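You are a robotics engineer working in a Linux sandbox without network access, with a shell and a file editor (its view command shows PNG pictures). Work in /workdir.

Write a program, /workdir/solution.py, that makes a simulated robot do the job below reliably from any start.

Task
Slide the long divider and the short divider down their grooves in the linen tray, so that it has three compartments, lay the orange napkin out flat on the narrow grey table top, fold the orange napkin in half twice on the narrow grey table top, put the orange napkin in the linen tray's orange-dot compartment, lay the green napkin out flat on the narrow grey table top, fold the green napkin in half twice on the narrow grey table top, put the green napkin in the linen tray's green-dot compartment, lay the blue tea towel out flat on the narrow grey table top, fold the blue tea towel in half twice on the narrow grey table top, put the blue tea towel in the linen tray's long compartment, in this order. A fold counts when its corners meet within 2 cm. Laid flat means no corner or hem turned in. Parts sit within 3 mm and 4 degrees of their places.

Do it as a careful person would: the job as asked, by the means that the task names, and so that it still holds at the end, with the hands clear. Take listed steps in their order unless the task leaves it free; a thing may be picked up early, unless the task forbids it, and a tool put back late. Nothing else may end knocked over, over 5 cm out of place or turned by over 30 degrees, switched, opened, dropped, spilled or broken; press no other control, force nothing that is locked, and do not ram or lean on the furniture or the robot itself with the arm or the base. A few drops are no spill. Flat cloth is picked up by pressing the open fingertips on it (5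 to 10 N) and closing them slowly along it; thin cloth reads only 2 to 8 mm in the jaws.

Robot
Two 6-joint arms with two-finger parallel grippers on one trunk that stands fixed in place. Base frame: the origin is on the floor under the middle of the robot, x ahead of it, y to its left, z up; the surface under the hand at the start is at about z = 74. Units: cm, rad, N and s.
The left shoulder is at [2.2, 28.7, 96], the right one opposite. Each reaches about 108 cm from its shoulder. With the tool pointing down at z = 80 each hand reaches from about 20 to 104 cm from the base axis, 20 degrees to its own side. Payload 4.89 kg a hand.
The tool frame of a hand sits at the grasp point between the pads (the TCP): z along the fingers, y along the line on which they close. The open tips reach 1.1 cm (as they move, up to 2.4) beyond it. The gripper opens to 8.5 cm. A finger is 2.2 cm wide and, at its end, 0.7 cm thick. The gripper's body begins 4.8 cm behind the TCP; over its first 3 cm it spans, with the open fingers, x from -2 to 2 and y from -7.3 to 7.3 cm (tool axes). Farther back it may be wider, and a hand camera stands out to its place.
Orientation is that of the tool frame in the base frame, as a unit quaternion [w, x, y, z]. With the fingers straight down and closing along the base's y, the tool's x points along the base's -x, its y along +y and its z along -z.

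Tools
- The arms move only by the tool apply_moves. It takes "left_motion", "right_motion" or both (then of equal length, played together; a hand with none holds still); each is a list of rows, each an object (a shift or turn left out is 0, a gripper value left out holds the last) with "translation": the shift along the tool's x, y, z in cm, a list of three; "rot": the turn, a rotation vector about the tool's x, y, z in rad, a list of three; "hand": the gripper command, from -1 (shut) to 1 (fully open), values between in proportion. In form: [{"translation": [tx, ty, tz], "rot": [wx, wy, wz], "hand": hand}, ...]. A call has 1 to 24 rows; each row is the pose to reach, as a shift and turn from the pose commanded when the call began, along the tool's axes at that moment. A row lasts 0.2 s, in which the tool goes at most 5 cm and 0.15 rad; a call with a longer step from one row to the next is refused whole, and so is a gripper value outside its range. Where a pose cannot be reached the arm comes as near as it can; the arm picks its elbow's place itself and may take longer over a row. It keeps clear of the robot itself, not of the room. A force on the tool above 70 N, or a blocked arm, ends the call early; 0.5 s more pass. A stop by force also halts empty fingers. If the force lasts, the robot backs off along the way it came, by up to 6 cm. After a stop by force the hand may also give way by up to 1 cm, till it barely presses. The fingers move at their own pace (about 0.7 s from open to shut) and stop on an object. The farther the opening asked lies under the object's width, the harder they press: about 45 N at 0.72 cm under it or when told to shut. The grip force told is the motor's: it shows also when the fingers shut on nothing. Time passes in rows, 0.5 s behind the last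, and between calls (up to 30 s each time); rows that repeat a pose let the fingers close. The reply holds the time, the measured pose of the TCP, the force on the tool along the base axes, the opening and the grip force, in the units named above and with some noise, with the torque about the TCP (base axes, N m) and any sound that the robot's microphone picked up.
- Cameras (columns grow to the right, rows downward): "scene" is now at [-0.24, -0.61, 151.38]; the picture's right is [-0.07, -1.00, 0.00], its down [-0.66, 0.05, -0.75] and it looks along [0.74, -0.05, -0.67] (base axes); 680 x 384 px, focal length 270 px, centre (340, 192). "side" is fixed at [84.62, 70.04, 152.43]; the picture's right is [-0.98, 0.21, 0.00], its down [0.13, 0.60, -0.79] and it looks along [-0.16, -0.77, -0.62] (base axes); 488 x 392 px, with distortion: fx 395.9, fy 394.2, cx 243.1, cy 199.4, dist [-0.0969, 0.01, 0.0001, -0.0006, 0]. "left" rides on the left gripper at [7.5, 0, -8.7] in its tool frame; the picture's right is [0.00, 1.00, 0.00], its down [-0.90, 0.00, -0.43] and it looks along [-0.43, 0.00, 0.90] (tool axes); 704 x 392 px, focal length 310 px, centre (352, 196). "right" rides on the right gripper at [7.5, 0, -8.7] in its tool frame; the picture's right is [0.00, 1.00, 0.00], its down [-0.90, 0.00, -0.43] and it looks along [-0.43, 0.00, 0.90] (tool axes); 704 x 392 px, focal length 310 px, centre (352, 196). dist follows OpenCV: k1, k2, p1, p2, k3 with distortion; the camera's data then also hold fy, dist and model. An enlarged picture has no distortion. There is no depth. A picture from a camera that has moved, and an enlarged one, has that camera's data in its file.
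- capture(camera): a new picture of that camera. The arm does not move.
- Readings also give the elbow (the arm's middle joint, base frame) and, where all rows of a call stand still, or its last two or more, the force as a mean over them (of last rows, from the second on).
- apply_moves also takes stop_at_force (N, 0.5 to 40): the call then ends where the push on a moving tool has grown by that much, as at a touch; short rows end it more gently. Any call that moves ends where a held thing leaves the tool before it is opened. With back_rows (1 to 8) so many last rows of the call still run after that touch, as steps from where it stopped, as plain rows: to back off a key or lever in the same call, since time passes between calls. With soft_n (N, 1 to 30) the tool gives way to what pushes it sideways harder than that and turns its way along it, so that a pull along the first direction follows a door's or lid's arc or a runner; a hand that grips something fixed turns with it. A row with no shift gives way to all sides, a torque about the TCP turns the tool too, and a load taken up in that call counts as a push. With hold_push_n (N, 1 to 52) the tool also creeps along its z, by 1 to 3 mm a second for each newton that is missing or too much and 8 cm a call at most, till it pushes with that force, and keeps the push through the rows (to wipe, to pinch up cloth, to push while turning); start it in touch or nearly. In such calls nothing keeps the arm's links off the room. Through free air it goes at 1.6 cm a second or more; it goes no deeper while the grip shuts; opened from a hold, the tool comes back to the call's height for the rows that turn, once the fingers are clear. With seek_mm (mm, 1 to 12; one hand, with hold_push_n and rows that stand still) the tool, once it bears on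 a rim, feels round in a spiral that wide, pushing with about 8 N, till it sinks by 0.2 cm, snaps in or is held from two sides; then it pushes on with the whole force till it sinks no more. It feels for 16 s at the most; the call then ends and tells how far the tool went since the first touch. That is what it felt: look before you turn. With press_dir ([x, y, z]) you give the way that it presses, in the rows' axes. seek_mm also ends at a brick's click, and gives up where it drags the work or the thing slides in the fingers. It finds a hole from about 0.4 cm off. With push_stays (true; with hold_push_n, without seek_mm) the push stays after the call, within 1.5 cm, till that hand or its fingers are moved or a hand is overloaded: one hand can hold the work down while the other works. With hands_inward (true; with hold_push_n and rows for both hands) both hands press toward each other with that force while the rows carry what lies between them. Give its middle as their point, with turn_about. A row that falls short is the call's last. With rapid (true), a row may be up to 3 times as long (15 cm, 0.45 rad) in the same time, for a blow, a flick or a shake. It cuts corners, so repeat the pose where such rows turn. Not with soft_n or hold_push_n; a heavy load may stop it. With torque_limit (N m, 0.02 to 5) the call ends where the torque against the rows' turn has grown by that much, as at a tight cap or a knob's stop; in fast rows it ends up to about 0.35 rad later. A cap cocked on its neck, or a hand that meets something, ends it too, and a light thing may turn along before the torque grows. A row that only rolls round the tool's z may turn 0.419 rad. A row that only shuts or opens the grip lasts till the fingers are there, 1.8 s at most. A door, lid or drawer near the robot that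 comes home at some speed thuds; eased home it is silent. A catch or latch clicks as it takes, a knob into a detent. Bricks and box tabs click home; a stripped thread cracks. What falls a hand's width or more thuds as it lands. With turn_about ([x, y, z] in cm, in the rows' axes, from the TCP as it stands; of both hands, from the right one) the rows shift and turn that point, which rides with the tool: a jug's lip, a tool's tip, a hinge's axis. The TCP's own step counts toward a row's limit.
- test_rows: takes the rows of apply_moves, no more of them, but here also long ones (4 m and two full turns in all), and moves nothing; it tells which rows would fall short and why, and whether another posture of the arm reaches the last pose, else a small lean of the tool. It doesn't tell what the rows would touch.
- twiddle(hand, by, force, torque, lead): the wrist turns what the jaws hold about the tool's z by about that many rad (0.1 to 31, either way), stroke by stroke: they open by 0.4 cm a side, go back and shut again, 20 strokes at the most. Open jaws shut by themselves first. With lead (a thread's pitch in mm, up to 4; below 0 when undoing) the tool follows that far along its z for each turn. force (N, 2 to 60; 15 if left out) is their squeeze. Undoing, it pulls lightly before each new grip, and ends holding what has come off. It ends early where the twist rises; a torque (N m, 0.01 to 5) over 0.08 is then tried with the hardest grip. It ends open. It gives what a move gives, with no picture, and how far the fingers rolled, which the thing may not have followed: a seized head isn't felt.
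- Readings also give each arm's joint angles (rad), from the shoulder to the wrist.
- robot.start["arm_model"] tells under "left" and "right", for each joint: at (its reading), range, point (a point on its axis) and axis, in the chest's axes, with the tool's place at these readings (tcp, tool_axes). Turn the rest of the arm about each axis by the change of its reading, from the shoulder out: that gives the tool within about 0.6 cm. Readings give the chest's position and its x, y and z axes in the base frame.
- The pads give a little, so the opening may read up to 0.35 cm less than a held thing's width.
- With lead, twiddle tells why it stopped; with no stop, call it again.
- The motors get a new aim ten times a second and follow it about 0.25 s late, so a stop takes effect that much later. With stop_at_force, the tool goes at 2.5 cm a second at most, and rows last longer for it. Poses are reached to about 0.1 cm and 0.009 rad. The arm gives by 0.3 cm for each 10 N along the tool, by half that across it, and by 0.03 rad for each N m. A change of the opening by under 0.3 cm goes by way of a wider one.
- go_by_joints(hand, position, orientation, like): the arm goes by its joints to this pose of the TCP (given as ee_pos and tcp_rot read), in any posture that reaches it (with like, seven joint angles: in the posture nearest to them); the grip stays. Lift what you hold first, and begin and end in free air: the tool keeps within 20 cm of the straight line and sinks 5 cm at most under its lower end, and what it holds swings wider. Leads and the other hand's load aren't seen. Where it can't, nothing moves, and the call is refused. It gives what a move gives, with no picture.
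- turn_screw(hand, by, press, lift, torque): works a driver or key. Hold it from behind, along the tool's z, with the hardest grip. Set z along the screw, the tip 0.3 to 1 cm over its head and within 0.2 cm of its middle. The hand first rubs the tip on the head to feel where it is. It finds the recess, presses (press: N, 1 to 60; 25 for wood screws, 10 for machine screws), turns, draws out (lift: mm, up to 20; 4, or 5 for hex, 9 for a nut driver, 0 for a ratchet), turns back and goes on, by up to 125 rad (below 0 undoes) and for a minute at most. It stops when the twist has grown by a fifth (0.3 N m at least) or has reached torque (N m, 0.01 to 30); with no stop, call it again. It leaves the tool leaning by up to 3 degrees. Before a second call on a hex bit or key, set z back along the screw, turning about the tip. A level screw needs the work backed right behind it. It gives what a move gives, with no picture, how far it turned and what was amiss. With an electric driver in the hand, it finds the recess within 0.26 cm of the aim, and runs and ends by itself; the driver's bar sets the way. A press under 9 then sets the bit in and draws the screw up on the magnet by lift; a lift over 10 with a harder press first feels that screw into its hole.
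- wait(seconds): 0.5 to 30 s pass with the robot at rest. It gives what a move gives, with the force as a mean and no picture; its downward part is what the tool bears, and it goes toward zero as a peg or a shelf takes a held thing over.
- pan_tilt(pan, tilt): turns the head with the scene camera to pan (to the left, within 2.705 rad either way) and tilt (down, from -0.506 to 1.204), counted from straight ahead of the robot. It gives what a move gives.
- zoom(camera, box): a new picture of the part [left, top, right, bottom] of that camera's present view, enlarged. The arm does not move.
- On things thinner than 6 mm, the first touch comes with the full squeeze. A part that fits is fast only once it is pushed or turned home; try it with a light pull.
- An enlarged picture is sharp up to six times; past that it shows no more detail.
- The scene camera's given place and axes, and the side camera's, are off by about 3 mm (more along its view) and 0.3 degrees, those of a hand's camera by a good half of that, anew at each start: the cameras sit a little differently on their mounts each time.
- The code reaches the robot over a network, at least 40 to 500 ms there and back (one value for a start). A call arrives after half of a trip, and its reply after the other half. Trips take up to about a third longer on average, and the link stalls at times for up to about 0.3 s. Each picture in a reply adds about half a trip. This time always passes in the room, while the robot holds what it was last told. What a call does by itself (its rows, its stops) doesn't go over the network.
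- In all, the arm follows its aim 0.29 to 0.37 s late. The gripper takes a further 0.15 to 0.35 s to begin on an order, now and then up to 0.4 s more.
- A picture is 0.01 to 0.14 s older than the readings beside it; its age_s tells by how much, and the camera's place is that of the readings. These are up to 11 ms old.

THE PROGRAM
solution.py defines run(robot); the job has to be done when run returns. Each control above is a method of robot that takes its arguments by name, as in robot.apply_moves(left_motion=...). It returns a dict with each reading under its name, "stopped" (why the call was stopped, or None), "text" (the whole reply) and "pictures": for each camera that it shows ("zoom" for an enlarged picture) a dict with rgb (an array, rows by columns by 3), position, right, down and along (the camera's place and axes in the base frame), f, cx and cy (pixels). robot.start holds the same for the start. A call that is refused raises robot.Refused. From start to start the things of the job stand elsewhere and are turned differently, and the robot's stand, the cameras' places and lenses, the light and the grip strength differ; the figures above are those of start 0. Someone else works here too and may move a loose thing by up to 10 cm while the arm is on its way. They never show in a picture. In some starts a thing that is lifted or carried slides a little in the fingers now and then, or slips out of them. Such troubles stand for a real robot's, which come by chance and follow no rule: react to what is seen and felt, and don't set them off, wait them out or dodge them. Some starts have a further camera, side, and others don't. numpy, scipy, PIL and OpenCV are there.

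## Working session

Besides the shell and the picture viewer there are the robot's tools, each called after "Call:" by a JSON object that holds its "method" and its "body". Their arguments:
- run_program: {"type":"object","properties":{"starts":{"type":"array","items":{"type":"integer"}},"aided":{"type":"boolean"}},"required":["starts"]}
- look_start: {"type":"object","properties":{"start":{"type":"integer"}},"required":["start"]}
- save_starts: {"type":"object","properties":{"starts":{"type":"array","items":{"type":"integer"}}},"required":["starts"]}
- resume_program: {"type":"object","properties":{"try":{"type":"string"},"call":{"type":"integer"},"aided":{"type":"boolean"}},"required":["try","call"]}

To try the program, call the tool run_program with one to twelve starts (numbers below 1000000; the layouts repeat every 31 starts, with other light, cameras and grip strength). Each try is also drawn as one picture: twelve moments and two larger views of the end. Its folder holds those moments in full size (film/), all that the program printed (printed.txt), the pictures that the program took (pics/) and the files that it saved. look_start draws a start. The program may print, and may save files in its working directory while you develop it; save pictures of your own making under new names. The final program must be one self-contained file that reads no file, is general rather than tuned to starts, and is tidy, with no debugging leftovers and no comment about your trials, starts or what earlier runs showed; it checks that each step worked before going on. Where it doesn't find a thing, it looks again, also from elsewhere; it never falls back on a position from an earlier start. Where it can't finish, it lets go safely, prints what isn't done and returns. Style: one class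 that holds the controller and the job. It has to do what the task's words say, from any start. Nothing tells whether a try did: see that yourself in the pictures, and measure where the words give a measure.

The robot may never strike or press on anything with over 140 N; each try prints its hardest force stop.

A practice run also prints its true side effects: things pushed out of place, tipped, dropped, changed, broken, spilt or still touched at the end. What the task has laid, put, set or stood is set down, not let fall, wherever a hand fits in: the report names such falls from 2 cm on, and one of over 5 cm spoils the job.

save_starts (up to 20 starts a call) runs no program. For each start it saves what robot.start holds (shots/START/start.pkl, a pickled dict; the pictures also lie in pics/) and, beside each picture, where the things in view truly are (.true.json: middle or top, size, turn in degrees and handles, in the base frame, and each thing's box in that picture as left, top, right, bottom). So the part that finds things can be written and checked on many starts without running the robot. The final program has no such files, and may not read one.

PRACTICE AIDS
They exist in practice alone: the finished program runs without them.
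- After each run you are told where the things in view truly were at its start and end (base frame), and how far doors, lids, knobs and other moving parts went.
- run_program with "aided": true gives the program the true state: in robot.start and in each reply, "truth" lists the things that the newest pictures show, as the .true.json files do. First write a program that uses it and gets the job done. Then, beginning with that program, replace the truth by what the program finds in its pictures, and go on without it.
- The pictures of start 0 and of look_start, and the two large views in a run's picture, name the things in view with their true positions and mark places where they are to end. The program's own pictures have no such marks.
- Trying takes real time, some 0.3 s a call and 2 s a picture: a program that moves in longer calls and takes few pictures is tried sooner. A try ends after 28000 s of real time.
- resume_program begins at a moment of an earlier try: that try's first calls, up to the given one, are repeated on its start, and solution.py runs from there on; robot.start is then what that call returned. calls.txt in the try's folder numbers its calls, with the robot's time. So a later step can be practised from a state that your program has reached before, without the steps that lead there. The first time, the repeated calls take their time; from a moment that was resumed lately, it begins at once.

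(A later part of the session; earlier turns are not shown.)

Call:
{"method": "run_program", "body": {"starts": [14,45,76,107,138,169,200,231,262,293,324,355], "aided": true}}

```text
start 14: the program ran to its end; ended at 196 s after 92 calls; force stops 1, the hardest at 71 N; side effects: none; picture: runs/013_start14/film.png
truly, at the start (base frame, cm): linen tray middle [83.1, -60.2, 76.5], turned -174.0 degrees; long divider middle [66.5, -19.1, 76.9], turned -7.0 degrees; short divider middle [70.2, -19.6, 76.9], turned -7.0 degrees; orange napkin middle [82.4, -20.7, 75.9]; narrow grey table top top [83.3, -27.0, 74.0], turned -90.0 degrees; linen tray's orange-dot compartment top [93.4, -68.1, 74.6], turned -174.0 degrees; green napkin middle [74.5, 22.8, 75.8]; linen tray's green-dot compartment top [91.7, -50.3, 74.6], turned -174.0 degrees; blue tea towel middle [88.2, 5.3, 76.0]; linen tray's long compartment top [74.1, -61.1, 74.6], turned -174.0 degrees; divider stand middle [68.5, -19.4, 74.8], turned -7.0 degrees
truly, at the end (base frame, cm): linen tray middle [83.1, -60.2, 76.5], turned -174.0 degrees; long divider middle [66.5, -19.1, 76.9], turned -7.0 degrees; short divider middle [70.2, -19.6, 76.9], turned -7.0 degrees; orange napkin middle [82.8, -21.6, 75.2]; linen tray's orange-dot compartment top [93.4, -68.1, 74.6], turned -174.0 degrees; green napkin middle [77.7, 19.0, 74.3]; linen tray's green-dot compartment top [91.7, -50.3, 74.6], turned -174.0 degrees; blue tea towel middle [82.3, -58.5, 77.5]; linen tray's long compartment top [74.1, -61.1, 74.6], turned -174.0 degrees; divider stand middle [68.5, -19.4, 74.8], turned -7.0 degrees

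start 45: the program ran to its end; ended at 210 s after 118 calls; force stops 0; side effects: none; picture: runs/013_start45/film.png
truly, at the start (base frame, cm): linen tray middle [83.1, -60.2, 76.5], turned -174.0 degrees; long divider middle [66.5, -19.1, 76.9], turned -7.0 degrees; short divider middle [70.2, -19.6, 76.9], turned -7.0 degrees; orange napkin middle [82.4, -20.7, 75.9]; narrow grey table top top [83.3, -27.0, 74.0], turned -90.0 degrees; linen tray's orange-dot compartment top [93.4, -68.1, 74.6], turned -174.0 degrees; green napkin middle [74.5, 22.8, 75.8]; linen tray's green-dot compartment top [91.7, -50.3, 74.6], turned -174.0 degrees; blue tea towel middle [88.2, 5.3, 76.0]; linen tray's long compartment top [74.1, -61.1, 74.6], turned -174.0 degrees; divider stand middle [68.5, -19.4, 74.8], turned -7.0 degrees
truly, at the end (base frame, cm): linen tray middle [83.1, -60.2, 76.5], turned -174.0 degrees; long divider middle [66.5, -19.1, 76.9], turned -7.0 degrees; short divider middle [70.2, -19.6, 76.9], turned -7.0 degrees; orange napkin middle [82.6, -21.2, 75.8]; narrow grey table top top [83.3, -27.0, 74.0], turned -90.0 degrees; linen tray's orange-dot compartment top [93.4, -68.1, 74.6], turned -174.0 degrees; green napkin middle [79.2, 20.9, 74.3]; linen tray's green-dot compartment top [91.7, -50.3, 74.6], turned -174.0 degrees; blue tea towel middle [83.2, -58.6, 77.2]; linen tray's long compartment top [74.1, -61.1, 74.6], turned -174.0 degrees; divider stand middle [68.5, -19.4, 74.8], turned -7.0 degrees

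start 76: the program ran to its end; ended at 85 s after 39 calls; force stops 0; side effects: none; picture: runs/013_start76/film.png
truly, at the start (base frame, cm): linen tray middle [83.1, -60.2, 76.5], turned -174.0 degrees; long divider middle [66.5, -19.1, 76.9], turned -7.0 degrees; short divider middle [70.2, -19.6, 76.9], turned -7.0 degrees; orange napkin middle [82.4, -20.7, 75.9]; narrow grey table top top [83.3, -27.0, 74.0], turned -90.0 degrees; linen tray's orange-dot compartment top [93.4, -68.1, 74.6], turned -174.0 degrees; green napkin middle [74.5, 22.8, 75.8]; linen tray's green-dot compartment top [91.7, -50.3, 74.6], turned -174.0 degrees; blue tea towel middle [88.2, 5.3, 76.0]; linen tray's long compartment top [74.1, -61.1, 74.6], turned -174.0 degrees; door middle [5.0, -97.2, 99.9], turned to 0.0 degrees (shut 0.0, open 100.0)
truly, at the end (base frame, cm): linen tray middle [83.1, -60.2, 76.5], turned -174.0 degrees; long divider middle [66.5, -19.1, 76.9], turned -7.0 degrees; short divider middle [70.2, -19.6, 76.9], turned -7.0 degrees; orange napkin middle [82.9, -23.2, 75.5]; narrow grey table top top [83.3, -27.0, 74.0], turned -90.0 degrees; linen tray's orange-dot compartment top [93.4, -68.1, 74.6], turned -174.0 degrees; green napkin middle [96.6, 24.4, 75.3]; linen tray's green-dot compartment top [91.7, -50.3, 74.6], turned -174.0 degrees; blue tea towel middle [83.0, -59.5, 77.1]; linen tray's long compartment top [74.1, -61.1, 74.6], turned -174.0 degrees; divider stand middle [68.5, -19.4, 74.8], turned -7.0 degrees
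truly, parts that move: door turns from 0 (shut) to 100 (open) degrees: 0 at the start, 0 to 0 on the way, 0 at the end

start 107: the program ran to its end; ended at 228 s after 116 calls; force stops 1, the hardest at 70 N; side effects: none; picture: runs/013_start107/film.png
truly, at the start (base frame, cm): linen tray middle [83.1, -60.2, 76.5], turned -174.0 degrees; long divider middle [66.5, -19.1, 76.9], turned -7.0 degrees; short divider middle [70.2, -19.6, 76.9], turned -7.0 degrees; orange napkin middle [82.4, -20.7, 75.9]; narrow grey table top top [83.3, -27.0, 74.0], turned -90.0 degrees; linen tray's orange-dot compartment top [93.4, -68.1, 74.6], turned -174.0 degrees; green napkin middle [74.5, 22.8, 75.8]; linen tray's green-dot compartment top [91.7, -50.3, 74.6], turned -174.0 degrees; blue tea towel middle [88.2, 5.3, 76.0]; linen tray's long compartment top [74.1, -61.1, 74.6], turned -174.0 degrees; divider stand middle [68.5, -19.4, 74.8], turned -7.0 degrees
truly, at the end (base frame, cm): linen tray middle [83.1, -60.2, 76.5], turned -174.0 degrees; long divider middle [66.5, -19.1, 76.9], turned -7.0 degrees; short divider middle [70.2, -19.6, 76.9], turned -7.0 degrees; orange napkin middle [82.7, -21.6, 75.7]; narrow grey table top top [83.3, -27.0, 74.0], turned -90.0 degrees; linen tray's orange-dot compartment top [93.4, -68.1, 74.6], turned -174.0 degrees; green napkin middle [89.2, 24.3, 74.2]; linen tray's green-dot compartment top [91.7, -50.3, 74.6], turned -174.0 degrees; blue tea towel middle [80.4, -57.5, 77.2]; linen tray's long compartment top [74.1, -61.1, 74.6], turned -174.0 degrees; divider stand middle [68.5, -19.4, 74.8], turned -7.0 degrees

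start 138: the program ran to its end; ended at 70 s after 39 calls; force stops 0; side effects: none; picture: runs/013_start138/film.png
truly, at the start (base frame, cm): linen tray middle [83.1, -60.2, 76.5], turned -174.0 degrees; long divider middle [66.5, -19.1, 76.9], turned -7.0 degrees; short divider middle [70.2, -19.6, 76.9], turned -7.0 degrees; orange napkin middle [82.4, -20.7, 75.9]; narrow grey table top top [83.3, -27.0, 74.0], turned -90.0 degrees; linen tray's orange-dot compartment top [93.4, -68.1, 74.6], turned -174.0 degrees; green napkin middle [74.5, 22.8, 75.8]; linen tray's green-dot compartment top [91.7, -50.3, 74.6], turned -174.0 degrees; blue tea towel middle [88.2, 5.3, 76.0]; linen tray's long compartment top [74.1, -61.1, 74.6], turned -174.0 degrees; divider stand middle [68.5, -19.4, 74.8], turned -7.0 degrees
truly, at the end (base frame, cm): linen tray middle [83.1, -60.2, 76.5], turned -174.0 degrees; long divider middle [66.5, -19.1, 76.9], turned -7.0 degrees; short divider middle [70.2, -19.6, 76.9], turned -7.0 degrees; orange napkin middle [83.0, -22.7, 75.6]; narrow grey table top top [83.3, -27.0, 74.0], turned -90.0 degrees; linen tray's orange-dot compartment top [93.4, -68.1, 74.6], turned -174.0 degrees; green napkin middle [96.1, 14.7, 75.0]; linen tray's green-dot compartment top [91.7, -50.3, 74.6], turned -174.0 degrees; blue tea towel middle [82.6, -59.1, 77.3]; linen tray's long compartment top [74.1, -61.1, 74.6], turned -174.0 degrees; divider stand middle [68.5, -19.4, 74.8], turned -7.0 degrees

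start 169: the program ran to its end; ended at 213 s after 97 calls; force stops 0; side effects: none; picture: runs/013_start169/film.png
truly, at the start (base frame, cm): linen tray middle [83.1, -60.2, 76.5], turned -174.0 degrees; long divider middle [66.5, -19.1, 76.9], turned -7.0 degrees; short divider middle [70.2, -19.6, 76.9], turned -7.0 degrees; orange napkin middle [82.4, -20.7, 75.9]; narrow grey table top top [83.3, -27.0, 74.0], turned -90.0 degrees; linen tray's orange-dot compartment top [93.4, -68.1, 74.6], turned -174.0 degrees; green napkin middle [74.5, 22.8, 75.8]; linen tray's green-dot compartment top [91.7, -50.3, 74.6], turned -174.0 degrees; blue tea towel middle [88.2, 5.3, 76.0]; linen tray's long compartment top [74.1, -61.1, 74.6], turned -174.0 degrees; door middle [5.0, -97.2, 99.9], turned to 0.0 degrees (shut 0.0, open 100.0)
truly, at the end (base frame, cm): linen tray middle [83.1, -60.2, 76.5], turned -174.0 degrees; long divider middle [66.5, -19.1, 76.9], turned -7.0 degrees; short divider middle [70.2, -19.6, 76.9], turned -7.0 degrees; orange napkin middle [82.9, -22.6, 75.6]; narrow grey table top top [83.3, -27.0, 74.0], turned -90.0 degrees; linen tray's orange-dot compartment top [93.4, -68.1, 74.6], turned -174.0 degrees; green napkin middle [85.0, 16.8, 74.4]; linen tray's green-dot compartment top [91.7, -50.3, 74.6], turned -174.0 degrees; blue tea towel middle [82.4, -58.6, 76.8]; linen tray's long compartment top [74.1, -61.1, 74.6], turned -174.0 degrees; divider stand middle [68.5, -19.4, 74.8], turned -7.0 degrees
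truly, parts that move: door turns from 0 (shut) to 100 (open) degrees: 0 at the start, 0 to 0 on the way, 0 at the end

start 200: the program ran to its end; ended at 231 s after 114 calls; force stops 0; side effects: none; picture: runs/013_start200/film.png
truly, at the start (base frame, cm): linen tray middle [83.1, -60.2, 76.5], turned -174.0 degrees; long divider middle [66.5, -19.1, 76.9], turned -7.0 degrees; short divider middle [70.2, -19.6, 76.9], turned -7.0 degrees; orange napkin middle [82.4, -20.7, 75.9]; narrow grey table top top [83.3, -27.0, 74.0], turned -90.0 degrees; linen tray's orange-dot compartment top [93.4, -68.1, 74.6], turned -174.0 degrees; green napkin middle [74.5, 22.8, 75.8]; linen tray's green-dot compartment top [91.7, -50.3, 74.6], turned -174.0 degrees; blue tea towel middle [88.2, 5.3, 76.0]; linen tray's long compartment top [74.1, -61.1, 74.6], turned -174.0 degrees; divider stand middle [68.5, -19.4, 74.8], turned -7.0 degrees
truly, at the end (base frame, cm): linen tray middle [83.1, -60.2, 76.5], turned -174.0 degrees; long divider middle [66.5, -19.1, 76.9], turned -7.0 degrees; short divider middle [70.2, -19.6, 76.9], turned -7.0 degrees; orange napkin middle [82.8, -21.6, 75.7]; narrow grey table top top [83.3, -27.0, 74.0], turned -90.0 degrees; linen tray's orange-dot compartment top [93.4, -68.1, 74.6], turned -174.0 degrees; green napkin middle [84.0, 15.7, 74.7]; linen tray's green-dot compartment top [91.7, -50.3, 74.6], turned -174.0 degrees; blue tea towel middle [82.4, -59.2, 77.4]; linen tray's long compartment top [74.1, -61.1, 74.6], turned -174.0 degrees; divider stand middle [68.5, -19.4, 74.8], turned -7.0 degrees

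start 231: the program ran to its end; ended at 50 s after 33 calls; force stops 0; side effects: none; picture: runs/013_start231/film.png
truly, at the start (base frame, cm): linen tray middle [83.1, -60.2, 76.5], turned -174.0 degrees; long divider middle [66.5, -19.1, 76.9], turned -7.0 degrees; short divider middle [70.2, -19.6, 76.9], turned -7.0 degrees; orange napkin middle [82.4, -20.7, 75.9]; narrow grey table top top [83.3, -27.0, 74.0], turned -90.0 degrees; linen tray's orange-dot compartment top [93.4, -68.1, 74.6], turned -174.0 degrees; green napkin middle [74.5, 22.8, 75.8]; linen tray's green-dot compartment top [91.7, -50.3, 74.6], turned -174.0 degrees; blue tea towel middle [88.2, 5.3, 76.0]; linen tray's long compartment top [74.1, -61.1, 74.6], turned -174.0 degrees; divider stand middle [68.5, -19.4, 74.8], turned -7.0 degrees
truly, at the end (base frame, cm): linen tray middle [83.1, -60.2, 76.5], turned -174.0 degrees; long divider middle [66.5, -19.1, 76.9], turned -7.0 degrees; short divider middle [70.2, -19.6, 76.9], turned -7.0 degrees; orange napkin middle [82.6, -21.3, 75.8]; narrow grey table top top [83.3, -27.0, 74.0], turned -90.0 degrees; linen tray's orange-dot compartment top [93.4, -68.1, 74.6], turned -174.0 degrees; green napkin middle [100.8, 14.0, 76.1]; linen tray's green-dot compartment top [91.7, -50.3, 74.6], turned -174.0 degrees; blue tea towel middle [82.7, -59.3, 77.2]; linen tray's long compartment top [74.1, -61.1, 74.6], turned -174.0 degrees; divider stand middle [68.5, -19.4, 74.8], turned -7.0 degrees

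start 262: the program ran to its end; ended at 123 s after 50 calls; force stops 0; side effects: none; picture: runs/013_start262/film.png
truly, at the start (base frame, cm): linen tray middle [83.1, -60.2, 76.5], turned -174.0 degrees; long divider middle [66.5, -19.1, 76.9], turned -7.0 degrees; short divider middle [70.2, -19.6, 76.9], turned -7.0 degrees; orange napkin middle [82.4, -20.7, 75.9]; narrow grey table top top [83.3, -27.0, 74.0], turned -90.0 degrees; linen tray's orange-dot compartment top [93.4, -68.1, 74.6], turned -174.0 degrees; green napkin middle [74.5, 22.8, 75.8]; linen tray's green-dot compartment top [91.7, -50.3, 74.6], turned -174.0 degrees; blue tea towel middle [88.2, 5.3, 76.0]; linen tray's long compartment top [74.1, -61.1, 74.6], turned -174.0 degrees; divider stand middle [68.5, -19.4, 74.8], turned -7.0 degrees
truly, at the end (base frame, cm): linen tray middle [83.1, -60.2, 76.5], turned -174.0 degrees; long divider middle [66.5, -19.1, 76.9], turned -7.0 degrees; short divider middle [70.2, -19.6, 76.9], turned -7.0 degrees; orange napkin middle [82.8, -22.8, 75.6]; narrow grey table top top [83.3, -27.0, 74.0], turned -90.0 degrees; linen tray's orange-dot compartment top [93.4, -68.1, 74.6], turned -174.0 degrees; green napkin middle [96.5, 14.5, 74.9]; linen tray's green-dot compartment top [91.7, -50.3, 74.6], turned -174.0 degrees; blue tea towel middle [81.7, -60.0, 76.7]; linen tray's long compartment top [74.1, -61.1, 74.6], turned -174.0 degrees; divider stand middle [68.5, -19.4, 74.8], turned -7.0 degrees

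start 293: the program ran to its end; ended at 211 s after 104 calls; force stops 0; side effects: none; picture: runs/013_start293/film.png
truly, at the start (base frame, cm): linen tray middle [83.1, -60.2, 76.5], turned -174.0 degrees; long divider middle [66.5, -19.1, 76.9], turned -7.0 degrees; short divider middle [70.2, -19.6, 76.9], turned -7.0 degrees; orange napkin middle [82.4, -20.7, 75.9]; narrow grey table top top [83.3, -27.0, 74.0], turned -90.0 degrees; linen tray's orange-dot compartment top [93.4, -68.1, 74.6], turned -174.0 degrees; green napkin middle [74.5, 22.8, 75.8]; linen tray's green-dot compartment top [91.7, -50.3, 74.6], turned -174.0 degrees; blue tea towel middle [88.2, 5.3, 76.0]; linen tray's long compartment top [74.1, -61.1, 74.6], turned -174.0 degrees; divider stand middle [68.5, -19.4, 74.8], turned -7.0 degrees
truly, at the end (base frame, cm): linen tray middle [83.1, -60.2, 76.5], turned -174.0 degrees; long divider middle [66.5, -19.1, 76.9], turned -7.0 degrees; short divider middle [70.2, -19.6, 76.9], turned -7.0 degrees; orange napkin middle [82.8, -22.2, 75.6]; narrow grey table top top [83.3, -27.0, 74.0], turned -90.0 degrees; linen tray's orange-dot compartment top [93.4, -68.1, 74.6], turned -174.0 degrees; green napkin middle [78.5, 19.5, 74.5]; linen tray's green-dot compartment top [91.7, -50.3, 74.6], turned -174.0 degrees; blue tea towel middle [81.9, -58.3, 77.1]; linen tray's long compartment top [74.1, -61.1, 74.6], turned -174.0 degrees; divider stand middle [68.5, -19.4, 74.8], turned -7.0 degrees

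start 324: the program ran to its end; ended at 205 s after 86 calls; force stops 0; side effects: none; picture: runs/013_start324/film.png
truly, at the start (base frame, cm): linen tray middle [83.1, -60.2, 76.5], turned -174.0 degrees; long divider middle [66.5, -19.1, 76.9], turned -7.0 degrees; short divider middle [70.2, -19.6, 76.9], turned -7.0 degrees; orange napkin middle [82.4, -20.7, 75.9]; narrow grey table top top [83.3, -27.0, 74.0], turned -90.0 degrees; linen tray's orange-dot compartment top [93.4, -68.1, 74.6], turned -174.0 degrees; green napkin middle [74.5, 22.8, 75.8]; linen tray's green-dot compartment top [91.7, -50.3, 74.6], turned -174.0 degrees; blue tea towel middle [88.2, 5.3, 76.0]; linen tray's long compartment top [74.1, -61.1, 74.6], turned -174.0 degrees; door middle [5.0, -97.2, 99.9], turned to 0.0 degrees (shut 0.0, open 100.0); divider stand middle [68.5, -19.4, 74.8], turned -7.0 degrees
truly, at the end (base frame, cm): linen tray middle [83.1, -60.2, 76.5], turned -174.0 degrees; long divider middle [66.5, -19.1, 76.9], turned -7.0 degrees; short divider middle [70.2, -19.6, 76.9], turned -7.0 degrees; orange napkin middle [82.9, -22.7, 75.6]; linen tray's orange-dot compartment top [93.4, -68.1, 74.6], turned -174.0 degrees; green napkin middle [74.9, 16.2, 74.3]; linen tray's green-dot compartment top [91.7, -50.3, 74.6], turned -174.0 degrees; blue tea towel middle [81.7, -58.3, 77.2]; linen tray's long compartment top [74.1, -61.1, 74.6], turned -174.0 degrees; divider stand middle [68.5, -19.4, 74.8], turned -7.0 degrees
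truly, parts that move: door turns from 0 (shut) to 100 (open) degrees: 0 at the start, 0 to 0 on the way, 0 at the end

start 355: the program ran to its end; ended at 116 s after 46 calls; force stops 0; side effects: none; picture: runs/013_start355/film.png
truly, at the start (base frame, cm): linen tray middle [83.1, -60.2, 76.5], turned -174.0 degrees; long divider middle [66.5, -19.1, 76.9], turned -7.0 degrees; short divider middle [70.2, -19.6, 76.9], turned -7.0 degrees; orange napkin middle [82.4, -20.7, 75.9]; narrow grey table top top [83.3, -27.0, 74.0], turned -90.0 degrees; linen tray's orange-dot compartment top [93.4, -68.1, 74.6], turned -174.0 degrees; green napkin middle [74.5, 22.8, 75.8]; linen tray's green-dot compartment top [91.7, -50.3, 74.6], turned -174.0 degrees; blue tea towel middle [88.2, 5.3, 76.0]; linen tray's long compartment top [74.1, -61.1, 74.6], turned -174.0 degrees
truly, at the end (base frame, cm): linen tray middle [83.1, -60.2, 76.5], turned -174.0 degrees; long divider middle [66.5, -19.1, 76.9], turned -7.0 degrees; short divider middle [70.2, -19.6, 76.9], turned -7.0 degrees; orange napkin middle [83.0, -21.8, 75.7]; narrow grey table top top [83.3, -27.0, 74.0], turned -90.0 degrees; linen tray's orange-dot compartment top [93.4, -68.1, 74.6], turned -174.0 degrees; green napkin middle [93.8, 15.9, 74.5]; linen tray's green-dot compartment top [91.7, -50.3, 74.6], turned -174.0 degrees; blue tea towel middle [82.5, -59.5, 76.8]; linen tray's long compartment top [74.1, -61.1, 74.6], turned -174.0 degrees; divider stand middle [68.5, -19.4, 74.8], turned -7.0 degrees
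```

```bash
cd /workdir; for s in 76 138 231 262 14; do echo "=== $s"; cut -c1-170 runs/013_start$s/log.txt | grep -v -E " (hang|laid|taut) " | head -24 ; done; wc -l runs/013*/tests.jsonl
```

```text
=== 76
  28.6   210 c10 p2 STATE 0 243.12 [25.18, 14.86] [1.91, 4.36, 3.2, 5.22] [[78.6, 34.3, 74.1], [64.0, 24.1, 74.1], [72.0, 11.4, 74.1], [84.4, 20.6, 74.1]]
  28.6   210 c10 p2 spread 1 5 1 1 -1
  36.3   238 c12 p2 pinch 3.8 left [66.72, 23.21, 74.35, 0.83, 0.13, -0.28] F [-0.51, 1.07, 5.25] gap 0.22 gf 23.3
  36.3   238 c12 p2 pinch 3.8 right [69.96, 14.22, 74.2, 0.62, -0.13, 0.28] F [0.03, -0.65, 4.99] gap 0.0 gf 19.4
  50.0   313 c15 p2 pinch 9.6 right [70.91, 14.5, 74.15, 0.62, -0.13, 0.27] F [0.77, -2.35, 6.03] gap 0.01 gf 0.0
  57.8   358 c18 p2 pinch 3.8 right [71.15, 15.82, 74.4, 0.61, -0.12, 0.28] F [-0.82, -0.68, 5.48] gap 0.21 gf 23.7
  64.0   398 c21 p3 stretched True 9.71 [[98.9, 24.2, 105.0], [93.3, 16.4, 104.3], [96.9, 6.8, 87.6], [105.6, 7.1, 88.2]]
  64.0   402 c22 p4 TROUBLE the arms would meet
  71.9   427 c27 p6 STATE 1 263.69 [22.39, 19.67] [9.6, 3.87, 1.61, 0.98] [[99.0, 37.4, 74.1], [85.7, 24.0, 74.1], [101.3, 11.0, 74.3], [103.7, 27.4, 74.6]]
  75.6   434 c31 p8 STATE 2 264.56 [22.4, 19.67] [9.59, 3.91, 1.53, 0.93] [[99.0, 37.4, 74.1], [85.7, 24.0, 74.1], [101.3, 11.0, 74.3], [103.7, 27.4, 74.6]]
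  79.4   441 c35 p10 STATE 3 264.31 [22.48, 19.79] [9.97, 4.06, 1.59, 0.98] [[99.0, 37.4, 74.1], [85.7, 24.0, 74.1], [101.3, 11.0, 74.3], [103.7, 27.4, 74.6]]
  83.3   449 c39 p12 STATE 4 264.88 [22.4, 19.77] [9.64, 3.88, 1.54, 1.01] [[99.0, 37.4, 74.1], [85.7, 24.0, 74.1], [101.3, 11.0, 74.3], [103.7, 27.4, 74.6]]
=== 138
  25.3   188 c10 p2 STATE 0 240.0 [24.87, 14.81] [1.83, 4.34, 3.06, 5.15] [[78.6, 34.3, 74.1], [64.0, 24.1, 74.1], [72.0, 11.4, 74.1], [84.4, 20.6, 74.1]]
  25.3   188 c10 p2 spread 1 5 1 1 -1
  34.8   231 c12 p2 pinch 6.8 left [66.52, 23.02, 74.36, 0.73, 0.13, -0.28] F [-0.51, 0.42, 5.95] gap 0.2 gf 21.8
  34.8   231 c12 p2 pinch 6.8 right [70.46, 14.63, 74.09, 0.56, -0.12, 0.28] F [-0.35, 0.56, 5.9] gap 0.63 gf 0.6
  36.0   242 c14 p3    STOP stopped in row 3 (right hand): the held thing left the tool; the commanded pose is now the measured one
  36.0   242 c14 p3 TROUBLE stopped in row 3 (right hand): the held thing left the tool; the commanded pose is now the measured one
  40.9   260 c19 p5 STATE 1 250.38 [24.35, 14.58] [1.2, 3.14, 3.42, 4.64] [[79.5, 35.5, 74.1], [63.0, 22.2, 75.0], [65.5, 13.9, 75.6], [84.4, 20.4, 74.1]]
  40.9   260 c19 p5 spread 1 4 0 1 1
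  50.5   315 c21 p5 pinch 6.7 left [79.91, 32.73, 74.21, 0.17, 0.0, 0.0] F [0.44, -0.62, 7.11] gap 0.31 gf 4.7
  50.5   315 c21 p5 pinch 6.7 right [69.97, 15.67, 74.23, 0.36, 0.0, 0.0] F [0.24, 0.52, 6.9] gap 0.62 gf 6.0
  55.0   349 c24 p6 stretched True 20.7 [[63.4, 27.7, 107.7], [62.3, 2.1, 104.9], [66.0, 3.3, 105.1], [67.6, 24.7, 104.8]]
  65.6   411 c31 p9 STATE 2 271.19 [20.26, 21.84] [1.37, 1.66, 2.79, 10.37] [[100.3, 28.7, 74.1], [86.0, 18.0, 74.1], [95.3, 3.0, 74.1], [101.8, 3.4, 74.1]]
  67.9   416 c35 p11 STATE 3 269.75 [20.3, 21.74] [1.21, 1.47, 2.61, 10.66] [[100.3, 28.7, 74.1], [86.0, 18.0, 74.1], [95.3, 3.0, 74.1], [101.8, 3.4, 74.1]]
  70.1   423 c39 p13 STATE 4 270.56 [20.29, 21.83] [1.25, 1.63, 2.93, 10.49] [[100.3, 28.7, 74.1], [86.0, 18.0, 74.1], [95.3, 3.0, 74.1], [101.8, 3.4, 74.1]]
=== 231
  22.3   156 c10 p2 STATE 0 237.5 [24.82, 14.7] [1.83, 4.25, 3.19, 5.1] [[78.6, 34.3, 74.1], [64.0, 24.1, 74.1], [72.0, 11.4, 74.1], [84.4, 20.6, 74.1]]
  22.3   156 c10 p2 spread 1 5 1 1 -1
  29.7   185 c12 p2 pinch 4.4 left [66.07, 22.44, 74.34, 0.88, 0.13, -0.27] F [-0.45, -0.09, 5.48] gap 0.21 gf 44.7
  29.7   185 c12 p2 pinch 4.4 right [70.72, 14.29, 74.4, 0.59, -0.13, 0.28] F [-0.81, -0.17, 5.95] gap 0.4 gf 44.8
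  35.0   228 c15 p3 stretched True 8.58 [[102.9, 22.2, 105.1], [99.4, 23.4, 104.5], [99.6, 6.2, 92.5], [103.4, 5.4, 86.9]]
  35.0   231 c16 p4 TROUBLE the arms would meet
  41.8   253 c21 p6 STATE 1 185.06 [13.25, 19.99] [2.06, 6.52, 2.49, 3.03] [[103.2, 24.7, 75.3], [93.7, 7.3, 75.3], [101.2, 4.8, 75.6], [105.5, 24.1, 74.5]]
  44.4   259 c25 p8 STATE 2 184.5 [13.25, 19.93] [2.05, 6.5, 2.49, 3.03] [[103.2, 24.7, 75.3], [93.7, 7.3, 75.3], [101.2, 4.8, 75.6], [105.5, 24.1, 74.5]]
  47.0   266 c29 p10 STATE 3 183.25 [13.25, 19.85] [2.02, 6.43, 2.57, 3.03] [[103.2, 24.7, 75.3], [93.7, 7.3, 75.3], [101.2, 4.8, 75.6], [105.5, 24.1, 74.5]]
  49.7   272 c33 p12 STATE 4 184.5 [13.25, 19.98] [2.05, 6.53, 2.57, 3.03] [[103.2, 24.7, 75.3], [93.7, 7.3, 75.3], [101.2, 4.8, 75.6], [105.5, 24.1, 74.5]]
=== 262
  23.3   178 c10 p2 STATE 0 238.94 [24.91, 14.71] [1.8, 4.28, 3.11, 5.18] [[78.6, 34.3, 74.1], [64.0, 24.1, 74.1], [72.0, 11.4, 74.1], [84.4, 20.6, 74.1]]
  23.3   178 c10 p2 spread 1 5 1 1 -1
  29.8   204 c12 p2 pinch 3.4 left [66.33, 22.66, 74.41, 0.98, 0.13, -0.27] F [-1.08, 0.72, 5.09] gap 0.22 gf 29.2
  29.8   204 c12 p2 pinch 3.4 right [70.23, 14.05, 74.15, 0.53, -0.12, 0.27] F [0.43, -1.5, 4.25] gap 0.0 gf 23.6
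  41.7   268 c15 p2 pinch 8.6 right [70.6, 14.47, 74.15, 0.53, -0.13, 0.27] F [-0.78, -2.9, 5.76] gap 0.03 gf 0.1
  48.6   307 c18 p2 pinch 3.3 right [70.84, 15.2, 74.2, 0.53, -0.12, 0.27] F [0.04, -2.09, 5.61] gap 0.0 gf 21.5
  56.8   355 c21 p2 pinch 4.8 right [70.99, 15.86, 74.16, 0.53, -0.13, 0.27] F [0.22, -2.48, 5.98] gap 0.08 gf 25.9
  56.8   355 c21 p2 TROUBLE missed
  62.9   380 c26 p4 STATE 1 261.0 [23.41, 15.31] [1.28, 5.81, 1.49, 3.2] [[80.1, 35.9, 74.2], [64.9, 25.3, 74.1], [65.1, 14.0, 74.9], [84.4, 20.3, 74.1]]
  62.9   380 c26 p4 spread 2 4 1 1 1
  69.1   400 c28 p4 pinch 3.0 left [80.03, 33.05, 74.3, -0.02, 0.06, -0.29] F [-0.7, 1.56, 3.79] gap 0.0 gf 23.2
  69.1   400 c28 p4 pinch 3.0 right [82.44, 22.67, 74.51, 0.96, 0.12, 0.43] F [0.58, -1.23, 3.44] gap 0.0 gf 21.2
  90.7   501 c31 p4 pinch 13.5 left [79.45, 32.1, 74.21, -0.02, 0.06, -0.3] F [-0.6, 1.74, 6.34] gap 0.1 gf 0.0
  90.7   501 c31 p4 pinch 13.5 right [81.47, 22.46, 74.58, 0.96, 0.12, 0.44] F [1.49, -1.94, 6.68] gap 0.09 gf 22.3
  92.1   510 c33 p5    STOP stopped in row 3 (left hand): the held thing left the tool; the commanded pose is now the measured one
  92.1   510 c33 p5 TROUBLE stopped in row 3 (left hand): the held thing left the tool; the commanded pose is now the measured one
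  97.4   526 c38 p7 STATE 2 271.44 [23.05, 14.91] [2.08, 3.58, 1.56, 3.55] [[80.8, 33.8, 74.1], [64.9, 25.5, 74.1], [66.2, 13.5, 74.1], [85.4, 20.8, 74.1]]
  97.4   526 c38 p7 spread 1 6 0 1 1
 107.3   567 c40 p7 pinch 6.8 left [80.67, 30.82, 74.23, 0.06, -0.04, -0.05] F [0.04, -0.92, 7.22] gap 0.37 gf 8.1
 107.3   567 c40 p7 pinch 6.8 right [69.83, 15.94, 74.38, 0.29, 0.03, 0.05] F [0.29, 0.63, 7.16] gap 0.33 gf 28.7
 112.0   602 c43 p8 stretched True 21.33 [[64.1, 27.6, 104.3], [62.6, 3.0, 107.2], [68.6, 5.9, 99.3], [68.8, 25.0, 101.8]]
 122.1   664 c50 p11 STATE 3 292.88 [19.43, 22.54] [1.6, 1.13, 7.08, 6.21] [[99.3, 27.0, 75.1], [84.1, 18.4, 74.1], [99.4, 2.8, 75.5], [102.6, 5.6, 75.5]]
=== 14
  23.9   164 c10 p2 STATE 0 239.06 [24.95, 14.79] [1.66, 4.32, 3.2, 5.18] [[78.6, 34.3, 74.1], [64.0, 24.1, 74.1], [72.0, 11.4, 74.1], [84.4, 20.6, 74.1]]
  23.9   164 c10 p2 spread 2 4 1 1 1
  35.0   217 c12 p2 pinch 6.8 left [80.24, 31.44, 74.49, 0.78, 0.06, -0.29] F [0.27, 0.69, 6.13] gap 0.23 gf 9.2
  35.0   217 c12 p2 pinch 6.8 right [82.16, 22.57, 74.53, 1.04, 0.12, 0.44] F [0.64, -0.65, 6.15] gap 0.0 gf 23.6
  42.4   262 c15 p2 pinch 3.8 right [81.37, 22.21, 74.52, 1.04, 0.1, 0.43] F [1.42, -2.35, 6.09] gap 0.0 gf 22.9
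  49.0   302 c18 p2 pinch 3.0 right [80.65, 22.24, 74.54, 1.04, 0.11, 0.43] F [1.44, -1.97, 5.92] gap 0.01 gf 24.7
  57.6   359 c21 p2 pinch 4.4 right [80.0, 22.28, 74.55, 1.03, 0.11, 0.44] F [1.19, -2.03, 6.35] gap 0.15 gf 23.0
  63.7   402 c24 p3 stretched True 10.37 [[60.9, 25.4, 90.2], [58.3, 8.4, 95.7], [64.1, 7.7, 96.8], [69.7, 19.8, 100.4]]
  68.5   444 c26 p4    STOP stopped in row 17 (right hand): the force on the tool passed its limit at 71 N (the readings are from after the stop); the commanded pose is
  68.5   444 c26 p4 TROUBLE stopped in row 17 (right hand): the force on the tool passed its limit at 71 N (the readings are from after the stop); the commanded pose is n
  76.0   490 c31 p6 STATE 1 438.0 [24.32, 24.6] [3.46, 5.45, 2.34, 7.94] [[100.6, 23.1, 74.1], [79.3, 19.1, 74.4], [81.3, 0.4, 74.1], [102.9, 9.1, 74.1]]
  76.0   490 c31 p6 spread 0 6 1 0 -1
  87.1   525 c33 p6 pinch 6.9 left [86.42, 23.3, 74.12, 0.61, 0.0, -0.01] F [0.46, -0.79, 6.88] gap 0.24 gf 8.6
  87.1   525 c33 p6 pinch 6.9 right [82.43, 2.69, 74.13, -0.47, 0.01, 0.0] F [0.92, 1.15, 6.73] gap 0.23 gf 3.5
  92.0   550 c36 p7 stretched True 21.98 [[99.8, 30.0, 105.9], [95.6, 5.6, 104.6], [100.1, 3.4, 104.4], [104.1, 32.6, 89.5]]
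 101.0   585 c43 p10 STATE 2 657.19 [26.84, 27.18] [1.63, 5.39, 2.79, 1.48] [[81.9, 33.1, 74.1], [59.5, 25.3, 73.7], [61.2, 4.7, 75.1], [86.5, 8.0, 74.1]]
 101.0   585 c43 p10 TEST 1 0 5 2 [['ex', 1, 7.5], ['sym', 0, 4.5]]
 110.8   611 c45 p10 pinch 5.9 left [77.86, 30.1, 74.14, -1.24, -0.0, -0.0] F [-0.13, 0.17, 6.27] gap 0.22 gf 30.9
 110.8   611 c45 p10 pinch 5.9 right [84.45, 9.1, 74.18, -0.63, 0.11, 0.07] F [-0.5, -0.42, 4.38] gap 0.0 gf 24.6
 119.3   648 c52 p13 TEST 2 3 9 2 [['bis', 0, 4.5], ['ex', 0, 4.5]]
 126.3   659 c54 p13 pressed left [61.34, 25.7, 73.77, 0.97, 0.01, -0.01] F [0.48, -0.13, 6.34] gap 4.63 gf 1.8
 126.3   659 c54 p13 pressed right [63.65, 6.72, 73.82, 1.82, 0.01, -0.0] F [0.49, 0.25, 6.02] gap 4.61 gf 1.4
 129.0   669 c55 p13 pinch 4.5 left [61.4, 25.66, 74.11, 0.98, 0.01, -0.01] F [1.2, -6.9, 10.6] gap 0.21 gf 28.9
 129.0   669 c55 p13 pinch 4.5 right [63.59, 6.94, 74.11, 1.82, 0.01, 0.0] F [-0.3, 2.5, 11.6] gap 0.22 gf 29.4
    16 runs/013_start107/tests.jsonl
     0 runs/013_start138/tests.jsonl
    10 runs/013_start14/tests.jsonl
    10 runs/013_start169/tests.jsonl
    18 runs/013_start200/tests.jsonl
     0 runs/013_start231/tests.jsonl
     0 runs/013_start262/tests.jsonl
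    14 runs/013_start293/tests.jsonl
    10 runs/013_start324/tests.jsonl
     0 runs/013_start355/tests.jsonl
    20 runs/013_start45/tests.jsonl
     0 runs/013_start76/tests.jsonl
    98 total
```

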